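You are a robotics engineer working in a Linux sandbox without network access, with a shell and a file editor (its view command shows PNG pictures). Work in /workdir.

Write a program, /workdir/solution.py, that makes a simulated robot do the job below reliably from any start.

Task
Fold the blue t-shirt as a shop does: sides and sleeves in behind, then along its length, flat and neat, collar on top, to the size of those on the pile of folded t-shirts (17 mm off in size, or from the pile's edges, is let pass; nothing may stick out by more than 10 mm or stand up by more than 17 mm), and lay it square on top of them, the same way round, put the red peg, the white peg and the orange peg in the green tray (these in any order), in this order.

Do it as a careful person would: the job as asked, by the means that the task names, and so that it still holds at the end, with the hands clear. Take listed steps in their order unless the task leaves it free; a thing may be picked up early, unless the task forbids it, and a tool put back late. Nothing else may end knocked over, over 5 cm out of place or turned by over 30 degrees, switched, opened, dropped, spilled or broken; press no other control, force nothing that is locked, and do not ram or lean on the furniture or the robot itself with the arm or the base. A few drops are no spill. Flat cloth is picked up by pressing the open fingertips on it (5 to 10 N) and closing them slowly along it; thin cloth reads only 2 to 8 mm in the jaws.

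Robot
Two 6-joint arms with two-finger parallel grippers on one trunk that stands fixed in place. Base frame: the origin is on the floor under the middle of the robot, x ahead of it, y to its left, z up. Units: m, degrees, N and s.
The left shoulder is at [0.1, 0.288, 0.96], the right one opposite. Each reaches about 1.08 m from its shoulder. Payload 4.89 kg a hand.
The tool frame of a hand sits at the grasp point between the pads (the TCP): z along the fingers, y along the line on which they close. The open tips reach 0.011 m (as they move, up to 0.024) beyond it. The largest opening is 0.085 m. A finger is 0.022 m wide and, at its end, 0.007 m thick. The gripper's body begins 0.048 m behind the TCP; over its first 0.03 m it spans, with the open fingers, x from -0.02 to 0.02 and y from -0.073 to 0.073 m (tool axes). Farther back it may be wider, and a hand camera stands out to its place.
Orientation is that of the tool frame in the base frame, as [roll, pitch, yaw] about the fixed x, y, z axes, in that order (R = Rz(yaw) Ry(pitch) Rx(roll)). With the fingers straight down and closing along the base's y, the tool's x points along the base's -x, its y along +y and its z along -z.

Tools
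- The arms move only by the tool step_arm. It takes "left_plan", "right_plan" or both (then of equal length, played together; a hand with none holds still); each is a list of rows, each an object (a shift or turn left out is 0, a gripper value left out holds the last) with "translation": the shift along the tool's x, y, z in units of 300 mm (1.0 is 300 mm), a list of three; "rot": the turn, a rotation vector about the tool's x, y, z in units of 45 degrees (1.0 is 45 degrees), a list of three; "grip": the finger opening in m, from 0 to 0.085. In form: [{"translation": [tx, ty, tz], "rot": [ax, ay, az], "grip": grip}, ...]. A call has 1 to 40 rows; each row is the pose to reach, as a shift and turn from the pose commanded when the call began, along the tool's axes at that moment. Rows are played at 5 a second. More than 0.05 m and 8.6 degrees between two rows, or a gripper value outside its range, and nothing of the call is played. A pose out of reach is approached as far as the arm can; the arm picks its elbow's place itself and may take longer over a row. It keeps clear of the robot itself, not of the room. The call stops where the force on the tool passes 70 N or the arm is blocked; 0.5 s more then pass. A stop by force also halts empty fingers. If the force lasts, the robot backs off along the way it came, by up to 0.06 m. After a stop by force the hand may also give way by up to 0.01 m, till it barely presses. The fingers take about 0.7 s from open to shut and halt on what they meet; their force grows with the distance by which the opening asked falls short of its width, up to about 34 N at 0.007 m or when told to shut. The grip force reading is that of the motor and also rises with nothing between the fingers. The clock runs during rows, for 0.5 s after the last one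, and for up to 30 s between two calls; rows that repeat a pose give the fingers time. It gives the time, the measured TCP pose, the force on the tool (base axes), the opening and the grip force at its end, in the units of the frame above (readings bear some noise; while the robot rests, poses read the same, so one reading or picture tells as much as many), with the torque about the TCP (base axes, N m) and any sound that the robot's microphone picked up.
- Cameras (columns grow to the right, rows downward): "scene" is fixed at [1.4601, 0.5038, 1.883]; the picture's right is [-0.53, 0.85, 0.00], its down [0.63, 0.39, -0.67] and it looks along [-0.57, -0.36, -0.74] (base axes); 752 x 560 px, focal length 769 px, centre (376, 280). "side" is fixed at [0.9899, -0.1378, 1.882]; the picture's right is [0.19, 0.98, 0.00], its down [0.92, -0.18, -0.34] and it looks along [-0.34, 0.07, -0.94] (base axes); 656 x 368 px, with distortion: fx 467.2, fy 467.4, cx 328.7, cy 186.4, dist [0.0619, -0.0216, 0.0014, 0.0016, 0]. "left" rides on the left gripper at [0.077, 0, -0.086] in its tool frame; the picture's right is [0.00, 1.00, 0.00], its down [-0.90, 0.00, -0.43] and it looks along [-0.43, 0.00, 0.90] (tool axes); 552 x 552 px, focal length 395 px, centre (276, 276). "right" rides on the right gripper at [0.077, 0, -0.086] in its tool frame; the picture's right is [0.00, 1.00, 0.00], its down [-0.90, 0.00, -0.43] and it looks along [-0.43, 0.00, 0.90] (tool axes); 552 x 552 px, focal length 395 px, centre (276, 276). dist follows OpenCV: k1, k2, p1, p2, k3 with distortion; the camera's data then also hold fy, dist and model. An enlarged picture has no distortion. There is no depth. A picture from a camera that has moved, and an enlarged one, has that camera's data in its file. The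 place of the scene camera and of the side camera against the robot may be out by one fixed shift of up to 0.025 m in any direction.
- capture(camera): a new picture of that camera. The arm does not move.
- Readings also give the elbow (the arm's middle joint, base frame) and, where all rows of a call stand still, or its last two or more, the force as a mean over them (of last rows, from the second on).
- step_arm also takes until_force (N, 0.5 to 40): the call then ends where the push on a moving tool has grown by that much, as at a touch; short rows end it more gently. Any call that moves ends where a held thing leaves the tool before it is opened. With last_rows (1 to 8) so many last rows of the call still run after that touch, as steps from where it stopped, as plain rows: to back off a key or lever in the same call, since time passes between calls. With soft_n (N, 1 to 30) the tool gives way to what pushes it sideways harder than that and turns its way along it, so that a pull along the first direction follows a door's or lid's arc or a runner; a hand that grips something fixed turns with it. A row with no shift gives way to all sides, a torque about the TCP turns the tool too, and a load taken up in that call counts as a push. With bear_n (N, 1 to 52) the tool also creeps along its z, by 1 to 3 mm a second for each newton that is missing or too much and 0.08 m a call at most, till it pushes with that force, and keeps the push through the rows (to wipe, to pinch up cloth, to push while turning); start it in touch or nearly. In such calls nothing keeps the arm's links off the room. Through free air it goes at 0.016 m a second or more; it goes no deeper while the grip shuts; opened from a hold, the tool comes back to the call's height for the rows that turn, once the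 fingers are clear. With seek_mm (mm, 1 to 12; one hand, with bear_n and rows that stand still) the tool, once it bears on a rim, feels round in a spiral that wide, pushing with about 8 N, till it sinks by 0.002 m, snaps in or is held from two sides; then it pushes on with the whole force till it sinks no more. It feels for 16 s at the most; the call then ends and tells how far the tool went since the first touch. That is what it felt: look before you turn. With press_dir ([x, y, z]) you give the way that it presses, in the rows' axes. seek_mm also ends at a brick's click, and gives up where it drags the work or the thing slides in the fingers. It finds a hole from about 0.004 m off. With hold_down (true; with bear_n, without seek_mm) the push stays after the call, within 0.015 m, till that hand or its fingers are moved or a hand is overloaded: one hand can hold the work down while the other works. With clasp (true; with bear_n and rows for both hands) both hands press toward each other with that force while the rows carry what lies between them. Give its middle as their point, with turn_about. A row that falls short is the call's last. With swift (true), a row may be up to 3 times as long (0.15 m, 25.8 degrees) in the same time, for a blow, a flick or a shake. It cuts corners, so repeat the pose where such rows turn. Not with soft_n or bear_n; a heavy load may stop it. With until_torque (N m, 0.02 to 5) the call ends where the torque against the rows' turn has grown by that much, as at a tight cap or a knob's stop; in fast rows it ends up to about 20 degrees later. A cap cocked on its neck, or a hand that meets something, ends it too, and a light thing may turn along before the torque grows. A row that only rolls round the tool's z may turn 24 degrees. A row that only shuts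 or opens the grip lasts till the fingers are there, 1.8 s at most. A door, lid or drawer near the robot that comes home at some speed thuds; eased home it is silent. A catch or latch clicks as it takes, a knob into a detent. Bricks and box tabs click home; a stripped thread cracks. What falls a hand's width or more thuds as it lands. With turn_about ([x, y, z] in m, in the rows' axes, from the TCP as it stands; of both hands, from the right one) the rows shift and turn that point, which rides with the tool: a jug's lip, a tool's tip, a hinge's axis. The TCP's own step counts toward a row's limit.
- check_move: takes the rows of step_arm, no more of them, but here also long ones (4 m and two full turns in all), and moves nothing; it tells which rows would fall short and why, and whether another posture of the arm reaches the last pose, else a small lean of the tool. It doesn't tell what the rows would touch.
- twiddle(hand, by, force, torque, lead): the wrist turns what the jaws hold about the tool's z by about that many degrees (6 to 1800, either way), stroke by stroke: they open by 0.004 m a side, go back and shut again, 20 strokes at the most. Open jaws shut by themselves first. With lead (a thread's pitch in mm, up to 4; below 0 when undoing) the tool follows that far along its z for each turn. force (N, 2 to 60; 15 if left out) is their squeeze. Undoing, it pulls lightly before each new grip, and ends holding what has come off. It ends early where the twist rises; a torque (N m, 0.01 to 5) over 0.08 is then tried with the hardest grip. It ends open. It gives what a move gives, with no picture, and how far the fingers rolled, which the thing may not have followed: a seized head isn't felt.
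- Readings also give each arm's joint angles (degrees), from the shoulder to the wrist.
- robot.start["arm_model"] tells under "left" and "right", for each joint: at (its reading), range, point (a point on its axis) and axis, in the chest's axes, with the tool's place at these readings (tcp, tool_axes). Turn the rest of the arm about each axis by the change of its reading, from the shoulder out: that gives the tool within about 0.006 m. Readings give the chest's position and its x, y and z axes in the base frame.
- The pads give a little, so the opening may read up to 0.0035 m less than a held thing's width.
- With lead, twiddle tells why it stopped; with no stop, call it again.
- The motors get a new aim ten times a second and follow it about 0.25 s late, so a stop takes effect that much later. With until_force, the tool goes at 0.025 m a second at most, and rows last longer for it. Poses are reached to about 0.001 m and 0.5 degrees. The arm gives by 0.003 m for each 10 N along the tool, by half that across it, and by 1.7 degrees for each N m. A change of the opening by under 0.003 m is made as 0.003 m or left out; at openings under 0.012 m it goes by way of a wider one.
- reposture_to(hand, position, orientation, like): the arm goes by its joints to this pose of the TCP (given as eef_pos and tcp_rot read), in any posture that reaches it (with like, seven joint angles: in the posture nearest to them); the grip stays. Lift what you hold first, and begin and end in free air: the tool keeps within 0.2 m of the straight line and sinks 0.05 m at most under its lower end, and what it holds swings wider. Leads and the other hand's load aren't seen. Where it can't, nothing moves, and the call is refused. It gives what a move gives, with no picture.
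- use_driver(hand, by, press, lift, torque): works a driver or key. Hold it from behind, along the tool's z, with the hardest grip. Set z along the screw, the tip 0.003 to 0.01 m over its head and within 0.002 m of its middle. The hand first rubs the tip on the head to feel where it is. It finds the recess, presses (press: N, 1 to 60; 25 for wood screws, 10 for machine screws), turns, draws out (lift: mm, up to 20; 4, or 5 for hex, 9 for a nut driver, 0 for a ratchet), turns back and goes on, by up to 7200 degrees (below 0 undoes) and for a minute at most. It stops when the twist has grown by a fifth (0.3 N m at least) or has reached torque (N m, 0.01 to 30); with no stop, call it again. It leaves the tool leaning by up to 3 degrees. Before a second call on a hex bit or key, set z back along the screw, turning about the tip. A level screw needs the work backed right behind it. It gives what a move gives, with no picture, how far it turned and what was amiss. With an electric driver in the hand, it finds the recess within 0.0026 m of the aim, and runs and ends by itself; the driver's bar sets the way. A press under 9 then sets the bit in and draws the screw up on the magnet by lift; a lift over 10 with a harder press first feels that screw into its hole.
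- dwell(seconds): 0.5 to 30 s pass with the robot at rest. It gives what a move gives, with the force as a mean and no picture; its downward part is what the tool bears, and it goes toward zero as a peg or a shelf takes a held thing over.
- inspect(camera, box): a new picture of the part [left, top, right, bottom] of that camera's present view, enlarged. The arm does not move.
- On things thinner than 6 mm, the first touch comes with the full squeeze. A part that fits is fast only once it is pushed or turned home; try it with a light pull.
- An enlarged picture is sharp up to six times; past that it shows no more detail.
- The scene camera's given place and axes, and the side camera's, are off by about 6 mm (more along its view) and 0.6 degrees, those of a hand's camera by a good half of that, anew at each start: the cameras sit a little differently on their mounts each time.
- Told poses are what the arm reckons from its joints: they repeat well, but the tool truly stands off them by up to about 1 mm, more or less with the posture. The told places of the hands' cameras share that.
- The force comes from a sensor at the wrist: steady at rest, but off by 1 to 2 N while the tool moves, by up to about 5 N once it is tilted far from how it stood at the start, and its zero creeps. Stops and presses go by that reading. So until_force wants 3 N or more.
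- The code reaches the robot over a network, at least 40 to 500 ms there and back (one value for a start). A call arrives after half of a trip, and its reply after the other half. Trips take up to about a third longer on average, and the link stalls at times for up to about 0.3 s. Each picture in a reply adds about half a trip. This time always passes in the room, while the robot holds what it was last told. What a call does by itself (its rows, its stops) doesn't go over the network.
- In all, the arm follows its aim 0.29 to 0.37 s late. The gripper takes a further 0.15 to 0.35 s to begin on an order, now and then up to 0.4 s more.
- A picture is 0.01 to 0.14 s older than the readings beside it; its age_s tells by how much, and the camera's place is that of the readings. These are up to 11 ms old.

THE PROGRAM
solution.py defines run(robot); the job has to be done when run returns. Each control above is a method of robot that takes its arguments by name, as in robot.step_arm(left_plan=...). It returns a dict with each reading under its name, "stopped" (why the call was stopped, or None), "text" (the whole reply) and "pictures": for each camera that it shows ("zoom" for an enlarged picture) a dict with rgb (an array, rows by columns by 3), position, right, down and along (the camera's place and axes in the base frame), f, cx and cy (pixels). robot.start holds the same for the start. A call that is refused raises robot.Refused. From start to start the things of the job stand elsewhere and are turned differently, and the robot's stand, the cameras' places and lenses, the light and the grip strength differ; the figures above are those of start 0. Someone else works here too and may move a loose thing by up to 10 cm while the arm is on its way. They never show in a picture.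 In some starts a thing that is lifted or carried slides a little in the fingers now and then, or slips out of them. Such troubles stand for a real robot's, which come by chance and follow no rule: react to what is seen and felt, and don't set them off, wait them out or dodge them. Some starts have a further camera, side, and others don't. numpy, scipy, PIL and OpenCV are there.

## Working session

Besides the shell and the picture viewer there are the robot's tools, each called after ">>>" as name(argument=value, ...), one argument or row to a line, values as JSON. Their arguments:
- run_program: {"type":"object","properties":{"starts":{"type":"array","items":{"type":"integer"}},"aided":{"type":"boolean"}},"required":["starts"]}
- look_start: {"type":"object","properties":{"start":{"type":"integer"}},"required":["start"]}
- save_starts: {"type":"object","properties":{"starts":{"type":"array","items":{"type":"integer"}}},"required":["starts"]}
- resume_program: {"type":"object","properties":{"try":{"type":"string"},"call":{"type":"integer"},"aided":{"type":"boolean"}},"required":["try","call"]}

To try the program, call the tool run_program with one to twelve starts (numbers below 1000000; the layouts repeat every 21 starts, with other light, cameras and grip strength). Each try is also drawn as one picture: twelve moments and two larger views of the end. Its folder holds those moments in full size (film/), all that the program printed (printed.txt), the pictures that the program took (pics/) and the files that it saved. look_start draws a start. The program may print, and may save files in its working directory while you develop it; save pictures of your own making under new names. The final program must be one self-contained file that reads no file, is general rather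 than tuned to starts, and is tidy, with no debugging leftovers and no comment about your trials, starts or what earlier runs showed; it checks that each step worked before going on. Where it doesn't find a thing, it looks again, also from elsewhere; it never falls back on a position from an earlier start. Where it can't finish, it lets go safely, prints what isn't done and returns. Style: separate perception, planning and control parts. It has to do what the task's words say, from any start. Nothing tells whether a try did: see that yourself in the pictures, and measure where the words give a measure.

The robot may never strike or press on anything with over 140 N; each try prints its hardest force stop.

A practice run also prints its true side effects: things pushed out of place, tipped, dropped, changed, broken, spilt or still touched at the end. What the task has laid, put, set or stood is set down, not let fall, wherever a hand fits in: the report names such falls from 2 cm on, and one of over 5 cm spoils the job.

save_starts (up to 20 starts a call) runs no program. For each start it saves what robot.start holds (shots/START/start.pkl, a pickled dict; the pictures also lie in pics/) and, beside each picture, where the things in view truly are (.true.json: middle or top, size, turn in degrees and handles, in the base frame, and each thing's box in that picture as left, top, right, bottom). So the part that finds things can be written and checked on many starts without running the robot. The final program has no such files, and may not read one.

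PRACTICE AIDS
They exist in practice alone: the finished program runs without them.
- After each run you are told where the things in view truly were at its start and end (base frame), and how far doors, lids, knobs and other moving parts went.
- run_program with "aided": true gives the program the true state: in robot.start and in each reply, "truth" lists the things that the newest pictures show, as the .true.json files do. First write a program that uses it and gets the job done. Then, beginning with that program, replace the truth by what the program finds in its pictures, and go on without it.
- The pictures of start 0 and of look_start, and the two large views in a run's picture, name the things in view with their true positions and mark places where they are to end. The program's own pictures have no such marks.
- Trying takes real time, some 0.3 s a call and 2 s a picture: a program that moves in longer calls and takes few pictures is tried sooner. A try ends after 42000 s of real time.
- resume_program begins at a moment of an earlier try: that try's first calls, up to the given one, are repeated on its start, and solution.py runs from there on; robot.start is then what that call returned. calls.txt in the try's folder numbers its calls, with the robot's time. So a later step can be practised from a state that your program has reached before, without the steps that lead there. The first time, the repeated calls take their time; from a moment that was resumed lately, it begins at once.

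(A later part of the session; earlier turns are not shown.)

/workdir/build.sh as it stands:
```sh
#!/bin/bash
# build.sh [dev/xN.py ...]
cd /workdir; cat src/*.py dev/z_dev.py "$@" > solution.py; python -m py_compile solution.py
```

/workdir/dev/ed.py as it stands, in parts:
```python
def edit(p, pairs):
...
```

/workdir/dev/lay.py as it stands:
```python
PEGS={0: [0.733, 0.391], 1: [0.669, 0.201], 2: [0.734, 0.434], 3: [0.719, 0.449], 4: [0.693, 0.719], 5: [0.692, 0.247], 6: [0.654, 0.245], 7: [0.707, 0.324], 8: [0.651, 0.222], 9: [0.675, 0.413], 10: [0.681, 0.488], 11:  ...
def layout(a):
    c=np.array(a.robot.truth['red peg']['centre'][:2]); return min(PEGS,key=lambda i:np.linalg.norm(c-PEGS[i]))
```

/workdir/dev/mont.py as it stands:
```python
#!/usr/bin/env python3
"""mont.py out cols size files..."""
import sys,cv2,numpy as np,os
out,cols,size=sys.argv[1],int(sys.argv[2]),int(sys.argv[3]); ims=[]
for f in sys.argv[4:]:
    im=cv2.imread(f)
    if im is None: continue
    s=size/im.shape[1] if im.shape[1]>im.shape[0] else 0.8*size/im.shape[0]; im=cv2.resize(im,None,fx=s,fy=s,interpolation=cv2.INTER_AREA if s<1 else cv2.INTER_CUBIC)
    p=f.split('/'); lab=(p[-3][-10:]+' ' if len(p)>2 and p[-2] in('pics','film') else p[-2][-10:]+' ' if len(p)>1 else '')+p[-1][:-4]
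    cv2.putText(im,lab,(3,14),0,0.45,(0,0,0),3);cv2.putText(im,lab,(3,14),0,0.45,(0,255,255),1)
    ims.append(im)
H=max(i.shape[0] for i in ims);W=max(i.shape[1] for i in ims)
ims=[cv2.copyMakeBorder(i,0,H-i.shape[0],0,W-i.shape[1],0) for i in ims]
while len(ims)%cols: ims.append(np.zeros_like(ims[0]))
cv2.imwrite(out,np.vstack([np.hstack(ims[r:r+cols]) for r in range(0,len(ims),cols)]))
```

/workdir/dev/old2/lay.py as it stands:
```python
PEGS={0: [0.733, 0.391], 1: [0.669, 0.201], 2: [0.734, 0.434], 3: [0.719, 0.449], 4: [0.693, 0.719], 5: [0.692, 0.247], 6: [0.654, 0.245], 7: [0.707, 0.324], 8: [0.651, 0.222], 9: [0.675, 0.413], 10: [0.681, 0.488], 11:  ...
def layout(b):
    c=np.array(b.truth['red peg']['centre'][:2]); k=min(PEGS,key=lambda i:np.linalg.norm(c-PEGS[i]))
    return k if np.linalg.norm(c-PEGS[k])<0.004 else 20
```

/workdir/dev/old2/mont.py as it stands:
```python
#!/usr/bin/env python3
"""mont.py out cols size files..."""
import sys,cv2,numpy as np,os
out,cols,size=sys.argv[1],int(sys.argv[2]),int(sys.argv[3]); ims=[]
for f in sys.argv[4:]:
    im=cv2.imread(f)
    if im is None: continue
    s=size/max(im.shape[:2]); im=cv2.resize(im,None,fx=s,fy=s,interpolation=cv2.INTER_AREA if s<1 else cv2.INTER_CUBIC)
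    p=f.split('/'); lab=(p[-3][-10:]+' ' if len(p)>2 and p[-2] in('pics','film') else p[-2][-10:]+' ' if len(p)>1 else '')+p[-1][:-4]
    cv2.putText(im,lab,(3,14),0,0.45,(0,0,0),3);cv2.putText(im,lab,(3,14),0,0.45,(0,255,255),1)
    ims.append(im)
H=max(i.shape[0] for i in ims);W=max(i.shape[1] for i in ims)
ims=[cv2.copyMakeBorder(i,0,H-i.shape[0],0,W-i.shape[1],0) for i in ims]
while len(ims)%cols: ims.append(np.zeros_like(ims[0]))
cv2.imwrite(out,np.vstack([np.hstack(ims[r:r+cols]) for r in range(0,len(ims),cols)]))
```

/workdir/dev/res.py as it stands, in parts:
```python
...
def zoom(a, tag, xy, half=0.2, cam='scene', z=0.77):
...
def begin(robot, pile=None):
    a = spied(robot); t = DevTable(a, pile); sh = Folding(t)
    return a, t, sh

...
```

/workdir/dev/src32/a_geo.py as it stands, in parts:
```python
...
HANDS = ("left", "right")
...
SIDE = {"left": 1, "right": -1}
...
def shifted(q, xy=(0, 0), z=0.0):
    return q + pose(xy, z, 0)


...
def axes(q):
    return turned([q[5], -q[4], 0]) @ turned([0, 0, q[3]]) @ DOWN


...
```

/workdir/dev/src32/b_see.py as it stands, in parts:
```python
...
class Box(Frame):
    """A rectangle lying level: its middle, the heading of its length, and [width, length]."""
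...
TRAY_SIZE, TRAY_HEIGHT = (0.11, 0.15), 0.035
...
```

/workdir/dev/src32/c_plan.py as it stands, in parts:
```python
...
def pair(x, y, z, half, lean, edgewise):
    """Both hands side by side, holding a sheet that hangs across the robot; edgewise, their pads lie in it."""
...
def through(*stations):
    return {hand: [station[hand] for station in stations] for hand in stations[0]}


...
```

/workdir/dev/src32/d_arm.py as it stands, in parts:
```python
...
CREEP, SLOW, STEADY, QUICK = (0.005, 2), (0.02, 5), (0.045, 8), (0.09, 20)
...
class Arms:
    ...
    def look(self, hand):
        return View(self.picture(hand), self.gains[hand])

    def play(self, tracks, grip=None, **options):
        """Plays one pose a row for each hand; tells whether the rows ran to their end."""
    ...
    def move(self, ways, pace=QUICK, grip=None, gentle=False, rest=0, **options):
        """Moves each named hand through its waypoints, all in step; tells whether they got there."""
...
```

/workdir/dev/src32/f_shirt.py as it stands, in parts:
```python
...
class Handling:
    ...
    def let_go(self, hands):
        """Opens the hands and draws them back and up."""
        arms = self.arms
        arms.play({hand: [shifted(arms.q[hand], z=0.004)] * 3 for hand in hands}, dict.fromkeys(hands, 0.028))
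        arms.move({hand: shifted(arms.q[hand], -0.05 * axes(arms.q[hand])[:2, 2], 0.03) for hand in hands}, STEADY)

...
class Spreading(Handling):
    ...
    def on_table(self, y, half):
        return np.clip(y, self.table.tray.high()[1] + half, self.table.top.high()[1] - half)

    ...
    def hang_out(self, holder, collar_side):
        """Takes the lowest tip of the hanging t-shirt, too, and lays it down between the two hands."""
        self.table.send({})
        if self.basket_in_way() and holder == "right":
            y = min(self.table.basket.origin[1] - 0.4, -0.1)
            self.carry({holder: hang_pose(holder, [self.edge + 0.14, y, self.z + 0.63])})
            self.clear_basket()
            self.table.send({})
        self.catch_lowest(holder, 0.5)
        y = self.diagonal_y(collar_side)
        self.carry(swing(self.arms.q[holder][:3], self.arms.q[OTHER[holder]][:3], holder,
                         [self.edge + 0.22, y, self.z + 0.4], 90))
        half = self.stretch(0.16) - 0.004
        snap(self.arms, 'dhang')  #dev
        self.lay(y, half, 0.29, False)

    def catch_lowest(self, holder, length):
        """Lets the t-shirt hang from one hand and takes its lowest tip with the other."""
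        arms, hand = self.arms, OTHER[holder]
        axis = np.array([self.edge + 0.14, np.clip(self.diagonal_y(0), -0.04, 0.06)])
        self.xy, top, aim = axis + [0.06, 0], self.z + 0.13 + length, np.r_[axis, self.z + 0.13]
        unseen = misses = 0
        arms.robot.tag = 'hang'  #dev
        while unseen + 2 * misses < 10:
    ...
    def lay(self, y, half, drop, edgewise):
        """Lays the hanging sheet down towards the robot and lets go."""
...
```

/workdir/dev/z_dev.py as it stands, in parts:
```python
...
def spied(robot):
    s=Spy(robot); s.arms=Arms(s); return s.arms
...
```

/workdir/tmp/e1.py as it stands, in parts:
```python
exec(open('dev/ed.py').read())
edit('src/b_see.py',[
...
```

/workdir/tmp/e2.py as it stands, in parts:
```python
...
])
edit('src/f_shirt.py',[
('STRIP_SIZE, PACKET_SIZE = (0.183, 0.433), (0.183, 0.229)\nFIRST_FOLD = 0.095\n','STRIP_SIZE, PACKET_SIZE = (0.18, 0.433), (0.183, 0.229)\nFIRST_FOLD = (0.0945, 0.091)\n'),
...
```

```bash
cd /workdir && cat > dev/x11.py <<'E'

def run(robot):
    a = spied(robot)
    def pics(tag):
        zoom(a, tag, a.q['left'][:2], half=0.16, z=a.q['left'][2] - 0.04)
        for h in HANDS:
            a.robot.tag = tag + '_' + h; a.look(h)
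    pics('a')
    a.play({hand: [shifted(a.q[hand], z=0.004)] * 3 for hand in HANDS}, dict.fromkeys(HANDS, 0.028))
    a.move({hand: shifted(a.q[hand], -0.05 * axes(a.q[hand])[:2, 2], 0.03) for hand in HANDS}, STEADY)
    pics('b')
    a.move({h: shifted(a.q[h], z=0.11) for h in HANDS}, rest=2)
    pics('c')
    a.move({h: shifted(a.q[h], [0.08, -0.05 * SIDE[h]], z=0.15) for h in HANDS}, rest=2)
    pics('d')
E
./build.sh dev/lay.py dev/res.py dev/x11.py
```

```text
(no output)
```

>>> resume_program(
  try="032_start100",
  call=94,
)

```text
start 100: the program ran to its end; ended at 210 s after 17 calls; force stops 0; side effects: none; picture: runs/033_start100/film.png
truly, at the start (base frame, m): blue t-shirt middle [0.896, -0.003, 0.775], its own corners (two of the hem, then the upper outer ends) [[0.948, -0.011, 0.747], [0.883, -0.021, 0.747], [0.818, -0.043, 0.747], [0.951, 0.049, 0.747]], the middle of its top edge [0.839, -0.002, 0.768], 20% lying open; red peg middle [0.667, 0.075, 0.748], turned 26.0 degrees; peg dish top [0.68, -0.79, 0.744], turned -90.0 degrees; white peg middle [0.654, -0.018, 0.748], turned -30.0 degrees; orange peg middle [0.651, -0.157, 0.748], turned -72.0 degrees; wicker basket middle [0.899, -0.008, 0.775], turned 14.0 degrees
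truly, at the end (base frame, m): blue t-shirt middle [0.747, 0.141, 0.766], its own corners (two of the hem, then the upper outer ends) [[0.613, 0.013, 0.749], [0.852, 0.15, 0.748], [0.729, 0.242, 0.747], [0.706, 0.141, 0.744]], the middle of its top edge [0.722, 0.16, 0.79], 22% lying open; red peg middle [0.651, -0.521, 0.748], turned 0.0 degrees; peg dish top [0.68, -0.79, 0.744], turned -90.0 degrees; white peg middle [0.651, -0.471, 0.748], turned 0.0 degrees; orange peg middle [0.65, -0.421, 0.748], turned -180.0 degrees
```

```bash
cd /workdir; cat runs/033_start100/log.txt | cut -c1-200; d=runs/033_start100; python dev/mont.py tmp/m.png 4 440 $d/z*.png $d/v*left.png $d/v*right.png
```

```text
#2 ZOOM a None
   PILE []
#3 PIC left a_left
#4 PIC right a_right
#5 t201+3.2 3r R29 | l [0.646 0.165 0.761] [-23  19  -8] F[ 0.1 -0.1 -0.7] w0.0276 | r [ 0.646 -0.216  0.76 ] [18 19  7] F[ 0.  -0.5 -1.3] w0.028  
#6 t202+1.1 1r R37 | l [0.63  0.172 0.791] [-23  19  -8] F[-0.3 -0.2 -0.8] w0.028 | r [ 0.629 -0.221  0.79 ] [18 19  7] F[ 0.  -0.4 -0.7] w0.028  
#7 ZOOM b None
   PILE []
#8 PIC left b_left
#9 PIC right b_right
#10 t205+3.1 4r R61 | l [0.631 0.172 0.901] [-23  18  -8] F[-0.2  0.5 -0.9] w0.028 | r [ 0.629 -0.221  0.899] [18 19  7] F[-0.6 -0.1 -0.9] w0.028  
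#11 ZOOM c None
   PILE []
#12 PIC left c_left
#13 PIC right c_right
#14 t208+3.0 4r R85 | l [0.711 0.122 1.05 ] [-23  18  -8] F[ 0.   0.2 -0.4] w0.028 | r [ 0.71  -0.171  1.05 ] [18 19  7] F[-0.3 -0.4 -0.6] w0.028  
#15 ZOOM d None
   PILE []
#16 PIC left d_left
#17 PIC right d_right
```

View /workdir/tmp/m.png

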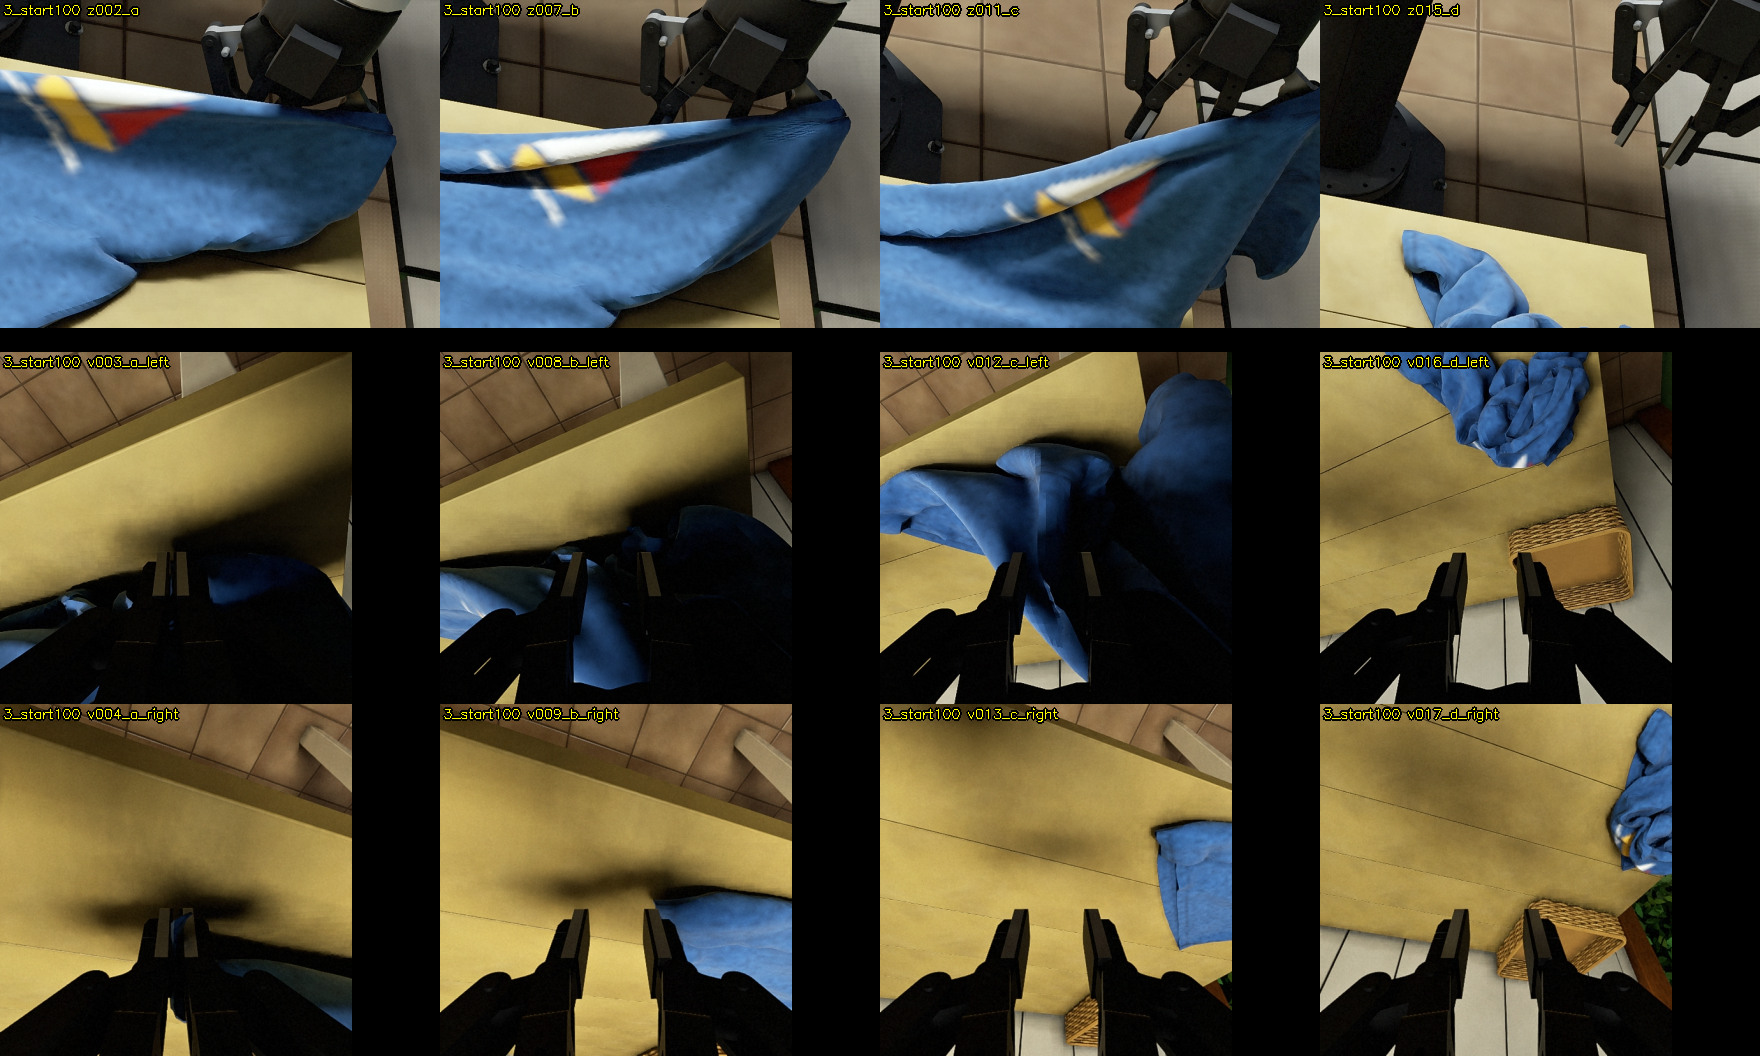

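```bash
cd /workdir && cat > /tmp/e.py <<'E'
exec(open('dev/ed.py').read())
edit('src/f_shirt.py',[
("""        self.lay(y, half, 0.29, False)
""","""        self.lay(y, half, 0.29, False)
        self.shed(y)

    def shed(self, y):
        \"\"\"Raises the hands upright over the table, so that cloth draped over a knuckle slides off onto it.\"\"\"
        raised = {hand: shifted(self.arms.q[hand], z=0.03) for hand in HANDS}
        self.arms.move(through(raised, pair(self.edge + 0.13, y, self.z + 0.14, 0.17, -10, False),
                               pair(self.edge + 0.15, y, self.z + 0.36, 0.15, -5, False)), rest=2)
"""),
])
E
python /tmp/e.py
cat > dev/x11.py <<'E'

def run(robot):
    a, t, sh = begin(robot)
    def pics(tag):
        zoom(a, tag, [0.72, 0.08], half=0.3, z=0.85)
    sh.let_go(HANDS)
    sh.shed(-0.025)
    pics('d')
E
./build.sh dev/lay.py dev/res.py dev/x11.py
```

```text
(no output)
```

>>> resume_program(
  try="032_start100",
  call=94,
)

```text
start 100: the program ran to its end; ended at 206 s after 5 calls; force stops 0; side effects: none; picture: runs/034_start100/film.png
truly, at the start (base frame, m): blue t-shirt middle [0.896, -0.003, 0.775], its own corners (two of the hem, then the upper outer ends) [[0.948, -0.011, 0.747], [0.883, -0.021, 0.747], [0.818, -0.043, 0.747], [0.951, 0.049, 0.747]], the middle of its top edge [0.839, -0.002, 0.768], 20% lying open; red peg middle [0.667, 0.075, 0.748], turned 26.0 degrees; peg dish top [0.68, -0.79, 0.744], turned -90.0 degrees; white peg middle [0.654, -0.018, 0.748], turned -30.0 degrees; orange peg middle [0.651, -0.157, 0.748], turned -72.0 degrees; wicker basket middle [0.899, -0.008, 0.775], turned 14.0 degrees
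truly, at the end (base frame, m): blue t-shirt middle [0.79, 0.166, 0.758], its own corners (two of the hem, then the upper outer ends) [[0.625, -0.005, 0.748], [0.894, 0.027, 0.748], [0.834, 0.277, 0.697], [0.764, 0.267, 0.719]], the middle of its top edge [0.818, 0.22, 0.804], 40% lying open; red peg middle [0.651, -0.521, 0.748], turned 0.0 degrees; peg dish top [0.68, -0.79, 0.744], turned -90.0 degrees; white peg middle [0.651, -0.471, 0.748], turned 0.0 degrees; orange peg middle [0.65, -0.421, 0.748], turned -180.0 degrees
```

```bash
cd /workdir; d=$(ls -d runs/034*); cat $d/log.txt | cut -c1-200; ls $d $d/film
```

```text
#1 t199+1.5 3r R18 | l [0.646 0.165 0.761] [-23  19  -8] F[ 0.2  0.  -0.6] w0.0276 | r [ 0.646 -0.215  0.76 ] [18 19  7] F[-0.5 -0.5 -0.6] w0.028  
#2 t201+2.0 1r R34 | l [0.63  0.173 0.791] [-23  19  -8] F[-0.1  0.4 -0.5] w0.028 | r [ 0.63  -0.221  0.79 ] [18 19  7] F[ 0.4 -0.1 -1. ] w0.028  
#3 t205+3.5 7r R55 | l [0.732 0.125 1.099] [-24  -5   2] F[ 0.   0.7 -0.1] w0.028 | r [ 0.73  -0.174  1.1  ] [20 -5 -2] F[-0.2 -0.1  0. ] w0.028  
#5 ZOOM d None
   PILE []
runs/034_start100:
calls.txt
film
film.png
log.txt
pics
printed.txt
solution.py
z005_d.png

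runs/034_start100/film:
00_194s.png
01_194s.png
02_205s.png
03_205s.png
04_205s.png
05_205s.png
06_205s.png
07_205s.png
08_205s.png
09_205s.png
10_206s.png
11_206s.png
```

View /workdir/runs/034_start100/z005_d.png

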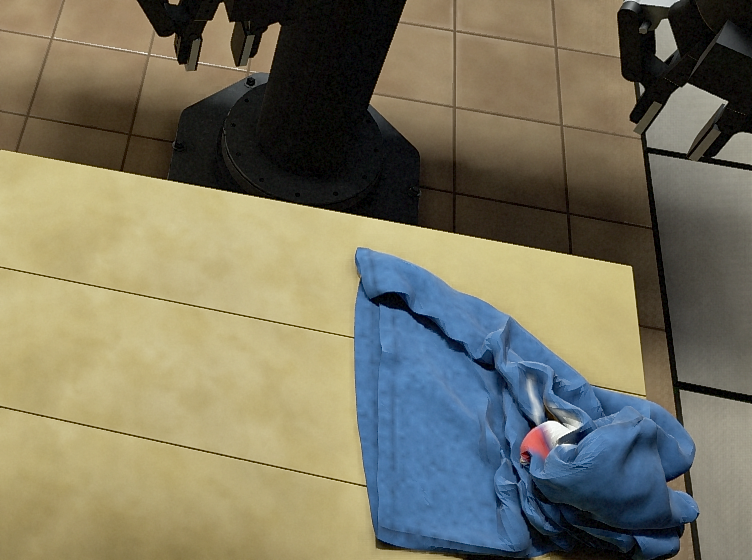

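```bash
cd /workdir && cat > /tmp/e.py <<'E'
exec(open('dev/ed.py').read())
edit('src/f_shirt.py',[
("""        raised = {hand: shifted(self.arms.q[hand], z=0.03) for hand in HANDS}
        self.arms.move(through(raised, pair(self.edge + 0.13, y, self.z + 0.14, 0.17, -10, False),
                               pair(self.edge + 0.15, y, self.z + 0.36, 0.15, -5, False)), rest=2)
""","""        y, raised = self.on_table(y, 0.36), {hand: shifted(self.arms.q[hand], z=0.04) for hand in HANDS}
        self.arms.move(through(raised, pair(self.edge + 0.14, y, self.z + 0.12, 0.125, 20, False),
                               pair(self.edge + 0.16, y, self.z + 0.36, 0.125, -5, False)), rest=2)
"""),
])
E
python /tmp/e.py; ./build.sh dev/lay.py dev/res.py dev/x11.py
```

```text
(no output)
```

>>> resume_program(
  try="032_start100",
  call=94,
)

```text
start 100: the program ran to its end; ended at 206 s after 5 calls; force stops 0; side effects: none; picture: runs/035_start100/film.png
truly, at the start (base frame, m): blue t-shirt middle [0.896, -0.003, 0.775], its own corners (two of the hem, then the upper outer ends) [[0.948, -0.011, 0.747], [0.883, -0.021, 0.747], [0.818, -0.043, 0.747], [0.951, 0.049, 0.747]], the middle of its top edge [0.839, -0.002, 0.768], 20% lying open; red peg middle [0.667, 0.075, 0.748], turned 26.0 degrees; peg dish top [0.68, -0.79, 0.744], turned -90.0 degrees; white peg middle [0.654, -0.018, 0.748], turned -30.0 degrees; orange peg middle [0.651, -0.157, 0.748], turned -72.0 degrees; wicker basket middle [0.899, -0.008, 0.775], turned 14.0 degrees
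truly, at the end (base frame, m): blue t-shirt middle [0.788, 0.209, 0.762], its own corners (two of the hem, then the upper outer ends) [[0.739, 0.072, 0.752], [0.871, 0.262, 0.741], [0.753, 0.277, 0.666], [0.75, 0.173, 0.762]], the middle of its top edge [0.708, 0.195, 0.786], 21% lying open; red peg middle [0.651, -0.521, 0.748], turned 0.0 degrees; peg dish top [0.68, -0.79, 0.744], turned -90.0 degrees; white peg middle [0.651, -0.471, 0.748], turned 0.0 degrees; orange peg middle [0.65, -0.421, 0.748], turned -180.0 degrees
```

```bash
cd /workdir; d=$(ls -d runs/035*); cat $d/log.txt | cut -c1-200; python dev/mont.py tmp/m.png 4 440 $d/z*.png $(for s in 96 97 98 99 101 102 103 104 105 106 107; do ls -t runs/032_start$s/z*_on.png | sort -V | tail -1; done)
```

```text
#1 t199+1.5 3r R15 | l [0.646 0.165 0.761] [-23  19  -8] F[ 0.2  0.  -0.6] w0.0276 | r [ 0.646 -0.215  0.76 ] [18 19  7] F[-0.5 -0.5 -0.6] w0.028  
#2 t201+2.0 1r R29 | l [0.63  0.173 0.791] [-23  19  -8] F[-0.1  0.4 -0.5] w0.028 | r [ 0.63  -0.221  0.79 ] [18 19  7] F[ 0.4 -0.1 -1. ] w0.028  
#3 t205+3.7 7r R54 | l [0.742 0.1   1.099] [-25  -5   2] F[0.1 0.3 0.4] w0.028 | r [ 0.741 -0.149  1.1  ] [22 -5 -2] F[ 0.1  0.  -0.8] w0.028  
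#5 ZOOM d None
   PILE []
```

View /workdir/tmp/m.png

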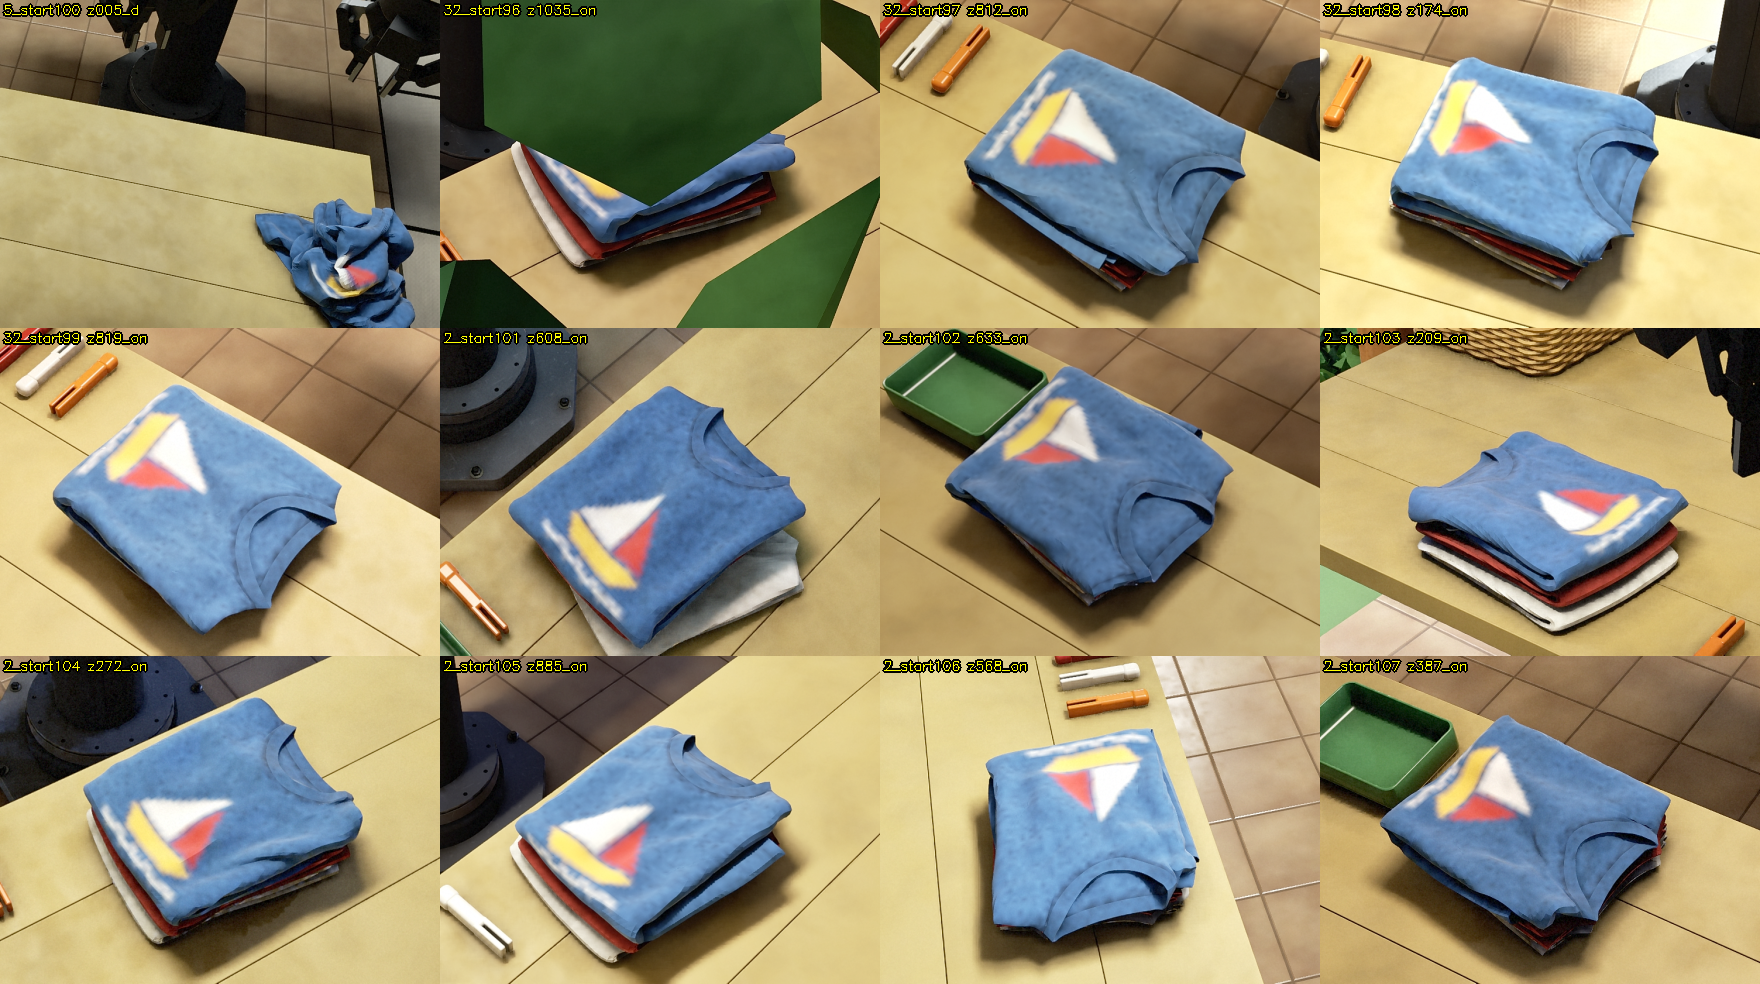

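```bash
cd /workdir && cat > /tmp/e.py <<'E'
exec(open('dev/ed.py').read())
edit('src/f_shirt.py',[
("""0.125, -5, False)), rest=2)""","""0.125, -5, False)), STEADY)"""),
])
edit('dev/x11.py',[("""    sh.let_go(HANDS)""","""    t.top = Box([0.93, -0.4025], 90, [0.7, 1.325]); t.tray = Box([0.68, -0.79], -90, TRAY_SIZE)
    sh.let_go(HANDS)""")])
E
python /tmp/e.py; ./build.sh dev/lay.py dev/res.py dev/x11.py; sed -n 135,330p src/e_table.py
```

```text
    def free_spot(self):
        """A place that both hands reach and that is clear of everything."""
        spots = np.array([[self.edge + x, y] for x in (0.08, 0.14) for y in np.arange(-0.24, 0.25, 0.03)])
        room = np.min([box.gap(spots) for box in self.things()] + [0.04 - self.top.gap(spots)], axis=0)
        return spots[np.argmax(np.minimum(room, 0.11) - 0.05 * np.abs(spots[:, 1]))]

    def feel_top(self):
        start = tips_at(self.free_spot(), self.z + 0.04, 0, opening=0.04)
        hand = nearer_hand(start)
        self.send({hand: start}, {hand: 0.04})
        self.z += 0.04 + self.arms.feel_height(hand, 0.08) - start[2]
        log('table z', self.z, hand)  #dev

    # Pegs

    def park_pegs(self, zone, side):
        """Takes the pegs out of a stretch of the table, beginning on that side."""
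        for colour in sorted(self.pegs, key=lambda colour: -side * self.pegs[colour].origin[1]):
            peg = self.pegs[colour]
            if peg.high()[1] > zone[0] - 0.02 and peg.low()[1] < zone[1] + 0.02:
                spot = parking_spot(peg, self.lane, zone, self.things(but=peg), self.tray, self.top)
                with contextlib.suppress(*FAILURES):
                    self.move_peg(colour, lambda: spot, lambda peg: norm(peg.origin - spot.origin) < 0.025)

    def fill_tray(self):
        """Puts the pegs in the tray, each from the right end of their row, till it sees them all lying in it."""
        missing = sorted(PEG_COLOURS, key=lambda colour: self.pegs[colour].origin[1] if colour in self.pegs else np.inf)
        places = dict(zip(missing, TRAY_PLACES))
        for _ in range(3):
            for colour in missing:
                with contextlib.suppress(*FAILURES):
                    self.put_in_tray(colour, places[colour])
            missing = list(places)
            for colour in places:
                with contextlib.suppress(*FAILURES):
                    if self.in_tray(self.see_peg(colour)):
                        missing.remove(colour)
            if not missing:
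                return
        raise Trouble(f"not seen in it: {', '.join(missing)}")

    def in_tray(self, peg):
        return self.tray.gap(peg.place([[0, 0.04], [0, -0.04]])).max() < -0.004

    def put_in_tray(self, colour, across):
        def place():
            tray = self.see_tray()
            return Box(tray.place([across * np.sign(tray.across[0]), 0]), tray.angle, PEG_SIZE)

        self.move_peg(colour, place, self.in_tray, 0.004)

    def move_peg(self, colour, place, arrived, floor=0.0):
        """Takes a peg to a place, by way of a spot that both hands reach if need be."""
        if colour not in self.pegs:
            self.see_peg(colour)
        blocked = False
        for _ in range(14):
            goal, peg = place(), self.pegs[colour]
            hand = next((hand for hand in ("right", "left") if grasp_poses(hand, [peg, goal], self.z, 0.04)),
                        nearer_hand(peg.origin))
            peg = self.see_peg(colour, hand)
            if arrived(peg):
                return
            shift = crowding(peg, self.standing(but=peg))
            blocked = shift != 0 and not blocked and self.tray.gap(peg.origin) > 0
            if blocked:
                self.slide_peg(hand, colour, shift)
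                continue
            direct = grasp_poses(hand, [peg, goal], self.z + 0.003, 0.04)
            poses = direct or grasp_poses(hand, [peg, peg.moved(self.free_spot(), 0)], self.z + 0.003, 0.04)
            if poses:
                self.carry_peg(hand, colour, poses[0], shifted(poses[1], z=floor if direct else 0))
        raise Trouble(f"the {colour} peg could not be moved")

    def slide_peg(self, hand, colour, shift):
        """Slides a peg sideways under the open fingertips."""
        peg, away = self.pegs[colour], outward(hand, self.pegs[colour].origin)
        yaw, aside = away + wrap(peg.angle + 90 - away, 180), 0.004 * np.sign(shift)
        log('   slide peg', colour, shift)  #dev
        self.slide(hand, [tips_at(peg.place([across, 0]), self.z + PEG_HEIGHT, yaw, opening=0.04)
                          for across in (aside, aside + shift)], 0.04, 4, 0.003)
        self.pegs[colour] = peg.moved(peg.place([shift, 0]))

    def carry_peg(self, hand, colour, start, goal):
        """Carries a peg low over the table and sets it down; takes it back if something is in its way there."""
        arms, peg = self.arms, self.pegs[colour]
        self.send({hand: shifted(start, z=0.045)}, {hand: 0.04})
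        if not arms.lower({hand: start}):
            arms.lift([hand], 0.003)
        arms.grip({hand: 0.012})
        for place in (goal, start) if self.tray.gap(peg.origin) > 0 else (goal,):
            if arms.holds(hand):
                arms.move({hand: low_way(arms.q[hand], place, self.lane, self.standing(but=peg))}, STEADY)
            if arms.holds(hand):
                arms.lower({hand: at_height(arms.q[hand], place[2] - 0.002)}, 5)
            if arms.q[hand][2] < place[2] + 0.0175:
                break
            log('   peg early', arms.q[hand][2] - place[2])  #dev
        self.pegs[colour] = peg.moved(arms.q[hand][:2], arms.q[hand][3])
        arms.grip({hand: 0.025})
        arms.lift([hand], 0.05)

    # Pile and basket

    def slide(self, hand, poses, opening, force, step=0.015):
        """Presses the open fingertips on a flat thing and takes it along through the poses."""
        self.send({hand: shifted(poses[0], z=0.04)}, {hand: opening})
        if not self.arms.lower({hand: shifted(poses[0], z=-0.02)}, 3):
            sunk = self.arms.q[hand][2] - poses[0][2] - force * ARM_GIVE
            self.arms.move({hand: [shifted(q, z=sunk) for q in [poses[0]] + poses]}, (step, 5), bear_n=force)
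        self.arms.lift([hand], 0.05)

    def drag(self, boxes, height, force):
        first = nearer_hand((boxes[0].origin + boxes[-1].origin) / 2)
        for hand in (first, OTHER[first]):
            poses = drag_poses(hand, boxes, self.z + height)
            if poses:
                return self.slide(hand, poses, OPEN, force)
        raise Trouble("a thing lies out of reach")

    def move_pile(self, goal):
        """Drags the bare pile to its goal, round the tray."""
        lane = self.tray.high()[0] + 0.165
        for _ in range(4):
            pile = self.see_pile()
            self.pile_home = self.pile_home or pile
            askew = abs(wrap(pile.angle - goal.angle))
            if norm(pile.origin - goal.origin) < 0.015 and askew < 6:
                return
            route = [pile, goal]
            if min(clearance(box, [self.tray]) for box in blended(route)) < 0.01 or askew > 40:
                route[1:1] = [pile.moved([max(pile.origin[0], lane), pile.origin[1]]),
                              goal.moved([lane, goal.origin[1]])]
            self.drag(route, PILE_HEIGHT, 15)
            self.pile = goal
        raise Trouble("the pile could not be moved")

    def return_pile(self):
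        """Pushes the pile back by its sides, so that what lies on it is not touched."""
        def at_home(slack):
            return (norm(self.pile.origin - home.origin) < slack
                    and abs(wrap(self.pile.angle - home.angle)) < 650 * slack)

        home = self.pile_home or self.pile
        for slack in np.linspace(0.025, 0.04, 10):
            pile = self.see_pile()
            push = not at_home(slack) and plan_push(pile, home, self.things(but=pile), self.top, self.z + 0.002)
            log('   push', push and (push[0], push[1][-1].origin, push[1][-1].angle), pile.origin - home.origin, wrap(pile.angle - home.angle))  #dev
            if not push:
                break
            self.push_pile(*push)
        else:
            self.see_pile()
        if not at_home(0.044):
            raise Trouble("the pile could not be pushed back")

    def push_pile(self, way, route):
        arms, hand, z, obstacles = self.arms, way[0], self.z + 0.002, self.things(but=self.pile)
        before = push_pose(self.pile, way, obstacles, z, PUSH_LEAD)
        self.send({hand: at_height(before, self.z + 0.1)}, {hand: OPEN})
        if arms.lower({hand: before}):
            arms.move({hand: [push_pose(box, way, obstacles, z) for box in route]}, SLOW, gentle=True)
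            arms.move({hand: shifted(arms.q[hand], -0.012 * unit(route[-1].angle + way[1]))}, SLOW)
            self.pile = route[-1]
        arms.lift([hand], 0.08)

    def move_basket(self, goal, slack):
        """Slides the empty basket by its left wall."""
        arms, hand = self.arms, "left"
        for _ in range(4):
            basket = self.see_basket()
            self.basket_home = self.basket_home or basket
            if norm(basket.origin - goal.origin) < slack and abs(basket.angle - goal.angle) < 12:
                return
            poses = rim_poses(hand, [basket, goal], self.z + BASKET_HEIGHT - 0.025)
            if not poses:
                break
            self.send({hand: shifted(poses[0], z=0.05)}, {hand: 0.05})
            if arms.lower({hand: poses[0]}):
                arms.grip({hand: 0})
                arms.move({hand: poses}, SLOW)
                arms.grip({hand: 0.04})
                self.basket = goal
            arms.lift([hand], 0.06)
        raise Trouble("the basket could not be moved")

    def return_basket(self):
        if self.basket_home:
            self.move_basket(self.basket_home, 0.02)
```

>>> resume_program(
  try="032_start100",
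  call=94,
)

```text
start 100: the program ran to its end; ended at 205 s after 5 calls; force stops 0; side effects: none; picture: runs/036_start100/film.png
truly, at the start (base frame, m): blue t-shirt middle [0.896, -0.003, 0.775], its own corners (two of the hem, then the upper outer ends) [[0.948, -0.011, 0.747], [0.883, -0.021, 0.747], [0.818, -0.043, 0.747], [0.951, 0.049, 0.747]], the middle of its top edge [0.839, -0.002, 0.768], 20% lying open; red peg middle [0.667, 0.075, 0.748], turned 26.0 degrees; peg dish top [0.68, -0.79, 0.744], turned -90.0 degrees; white peg middle [0.654, -0.018, 0.748], turned -30.0 degrees; orange peg middle [0.651, -0.157, 0.748], turned -72.0 degrees; wicker basket middle [0.899, -0.008, 0.775], turned 14.0 degrees
truly, at the end (base frame, m): blue t-shirt middle [0.737, 0.028, 0.756], its own corners (two of the hem, then the upper outer ends) [[0.635, -0.18, 0.751], [0.858, -0.024, 0.748], [0.72, 0.148, 0.742], [0.733, 0.086, 0.741]], the middle of its top edge [0.813, 0.058, 0.794], 36% lying open; red peg middle [0.651, -0.521, 0.748], turned 0.0 degrees; peg dish top [0.68, -0.79, 0.744], turned -90.0 degrees; white peg middle [0.651, -0.471, 0.748], turned 0.0 degrees; orange peg middle [0.65, -0.421, 0.748], turned -180.0 degrees
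```

```bash
cd /workdir && d=runs/032_start101; grep -nE "found pile|push|PIC .* the_pile" $d/log.txt | cut -c1-120; python dev/mont.py tmp/m.png 4 440 runs/036*/z*.png $(ls $d/v*the_pile.png | sort -V) $d/v*_obl.png $(ls $d/film/* | tail -1)
```

```text
14:#13 PIC right the_pile
15:   found pile [ 1.001 -0.533] 177.3
315:#262 PIC right the_pile
316:   found pile [ 1.001 -0.533] 177.4
451:#374 PIC right the_pile
452:   found pile [ 1.002 -0.533] 177.3
713:#590 PIC right the_pile
714:   found pile [ 1.002 -0.532] 177.1
720:#596 PIC right the_pile
721:   found pile [ 0.716 -0.191] 266.6
748:#619 PIC right the_pile
749:   found pile [ 0.718 -0.197] 264.2
750:   push (('right', 90, 0), array([ 0.975, -0.366]), np.float64(189.24173736572266)) [-0.283  0.336] 86.8676461568412
757:#626 PIC right the_pile
758:   found pile [ 0.97  -0.368] 188.2
759:   push (('right', 90, 0), array([ 0.992, -0.527]), np.float64(180.69806575775146)) [-0.031  0.164] 10.8239745488700
766:#633 PIC right the_pile
767:   found pile [ 0.991 -0.528] 180.0
768:   push False [-0.01   0.005] 2.6259087911185475
```

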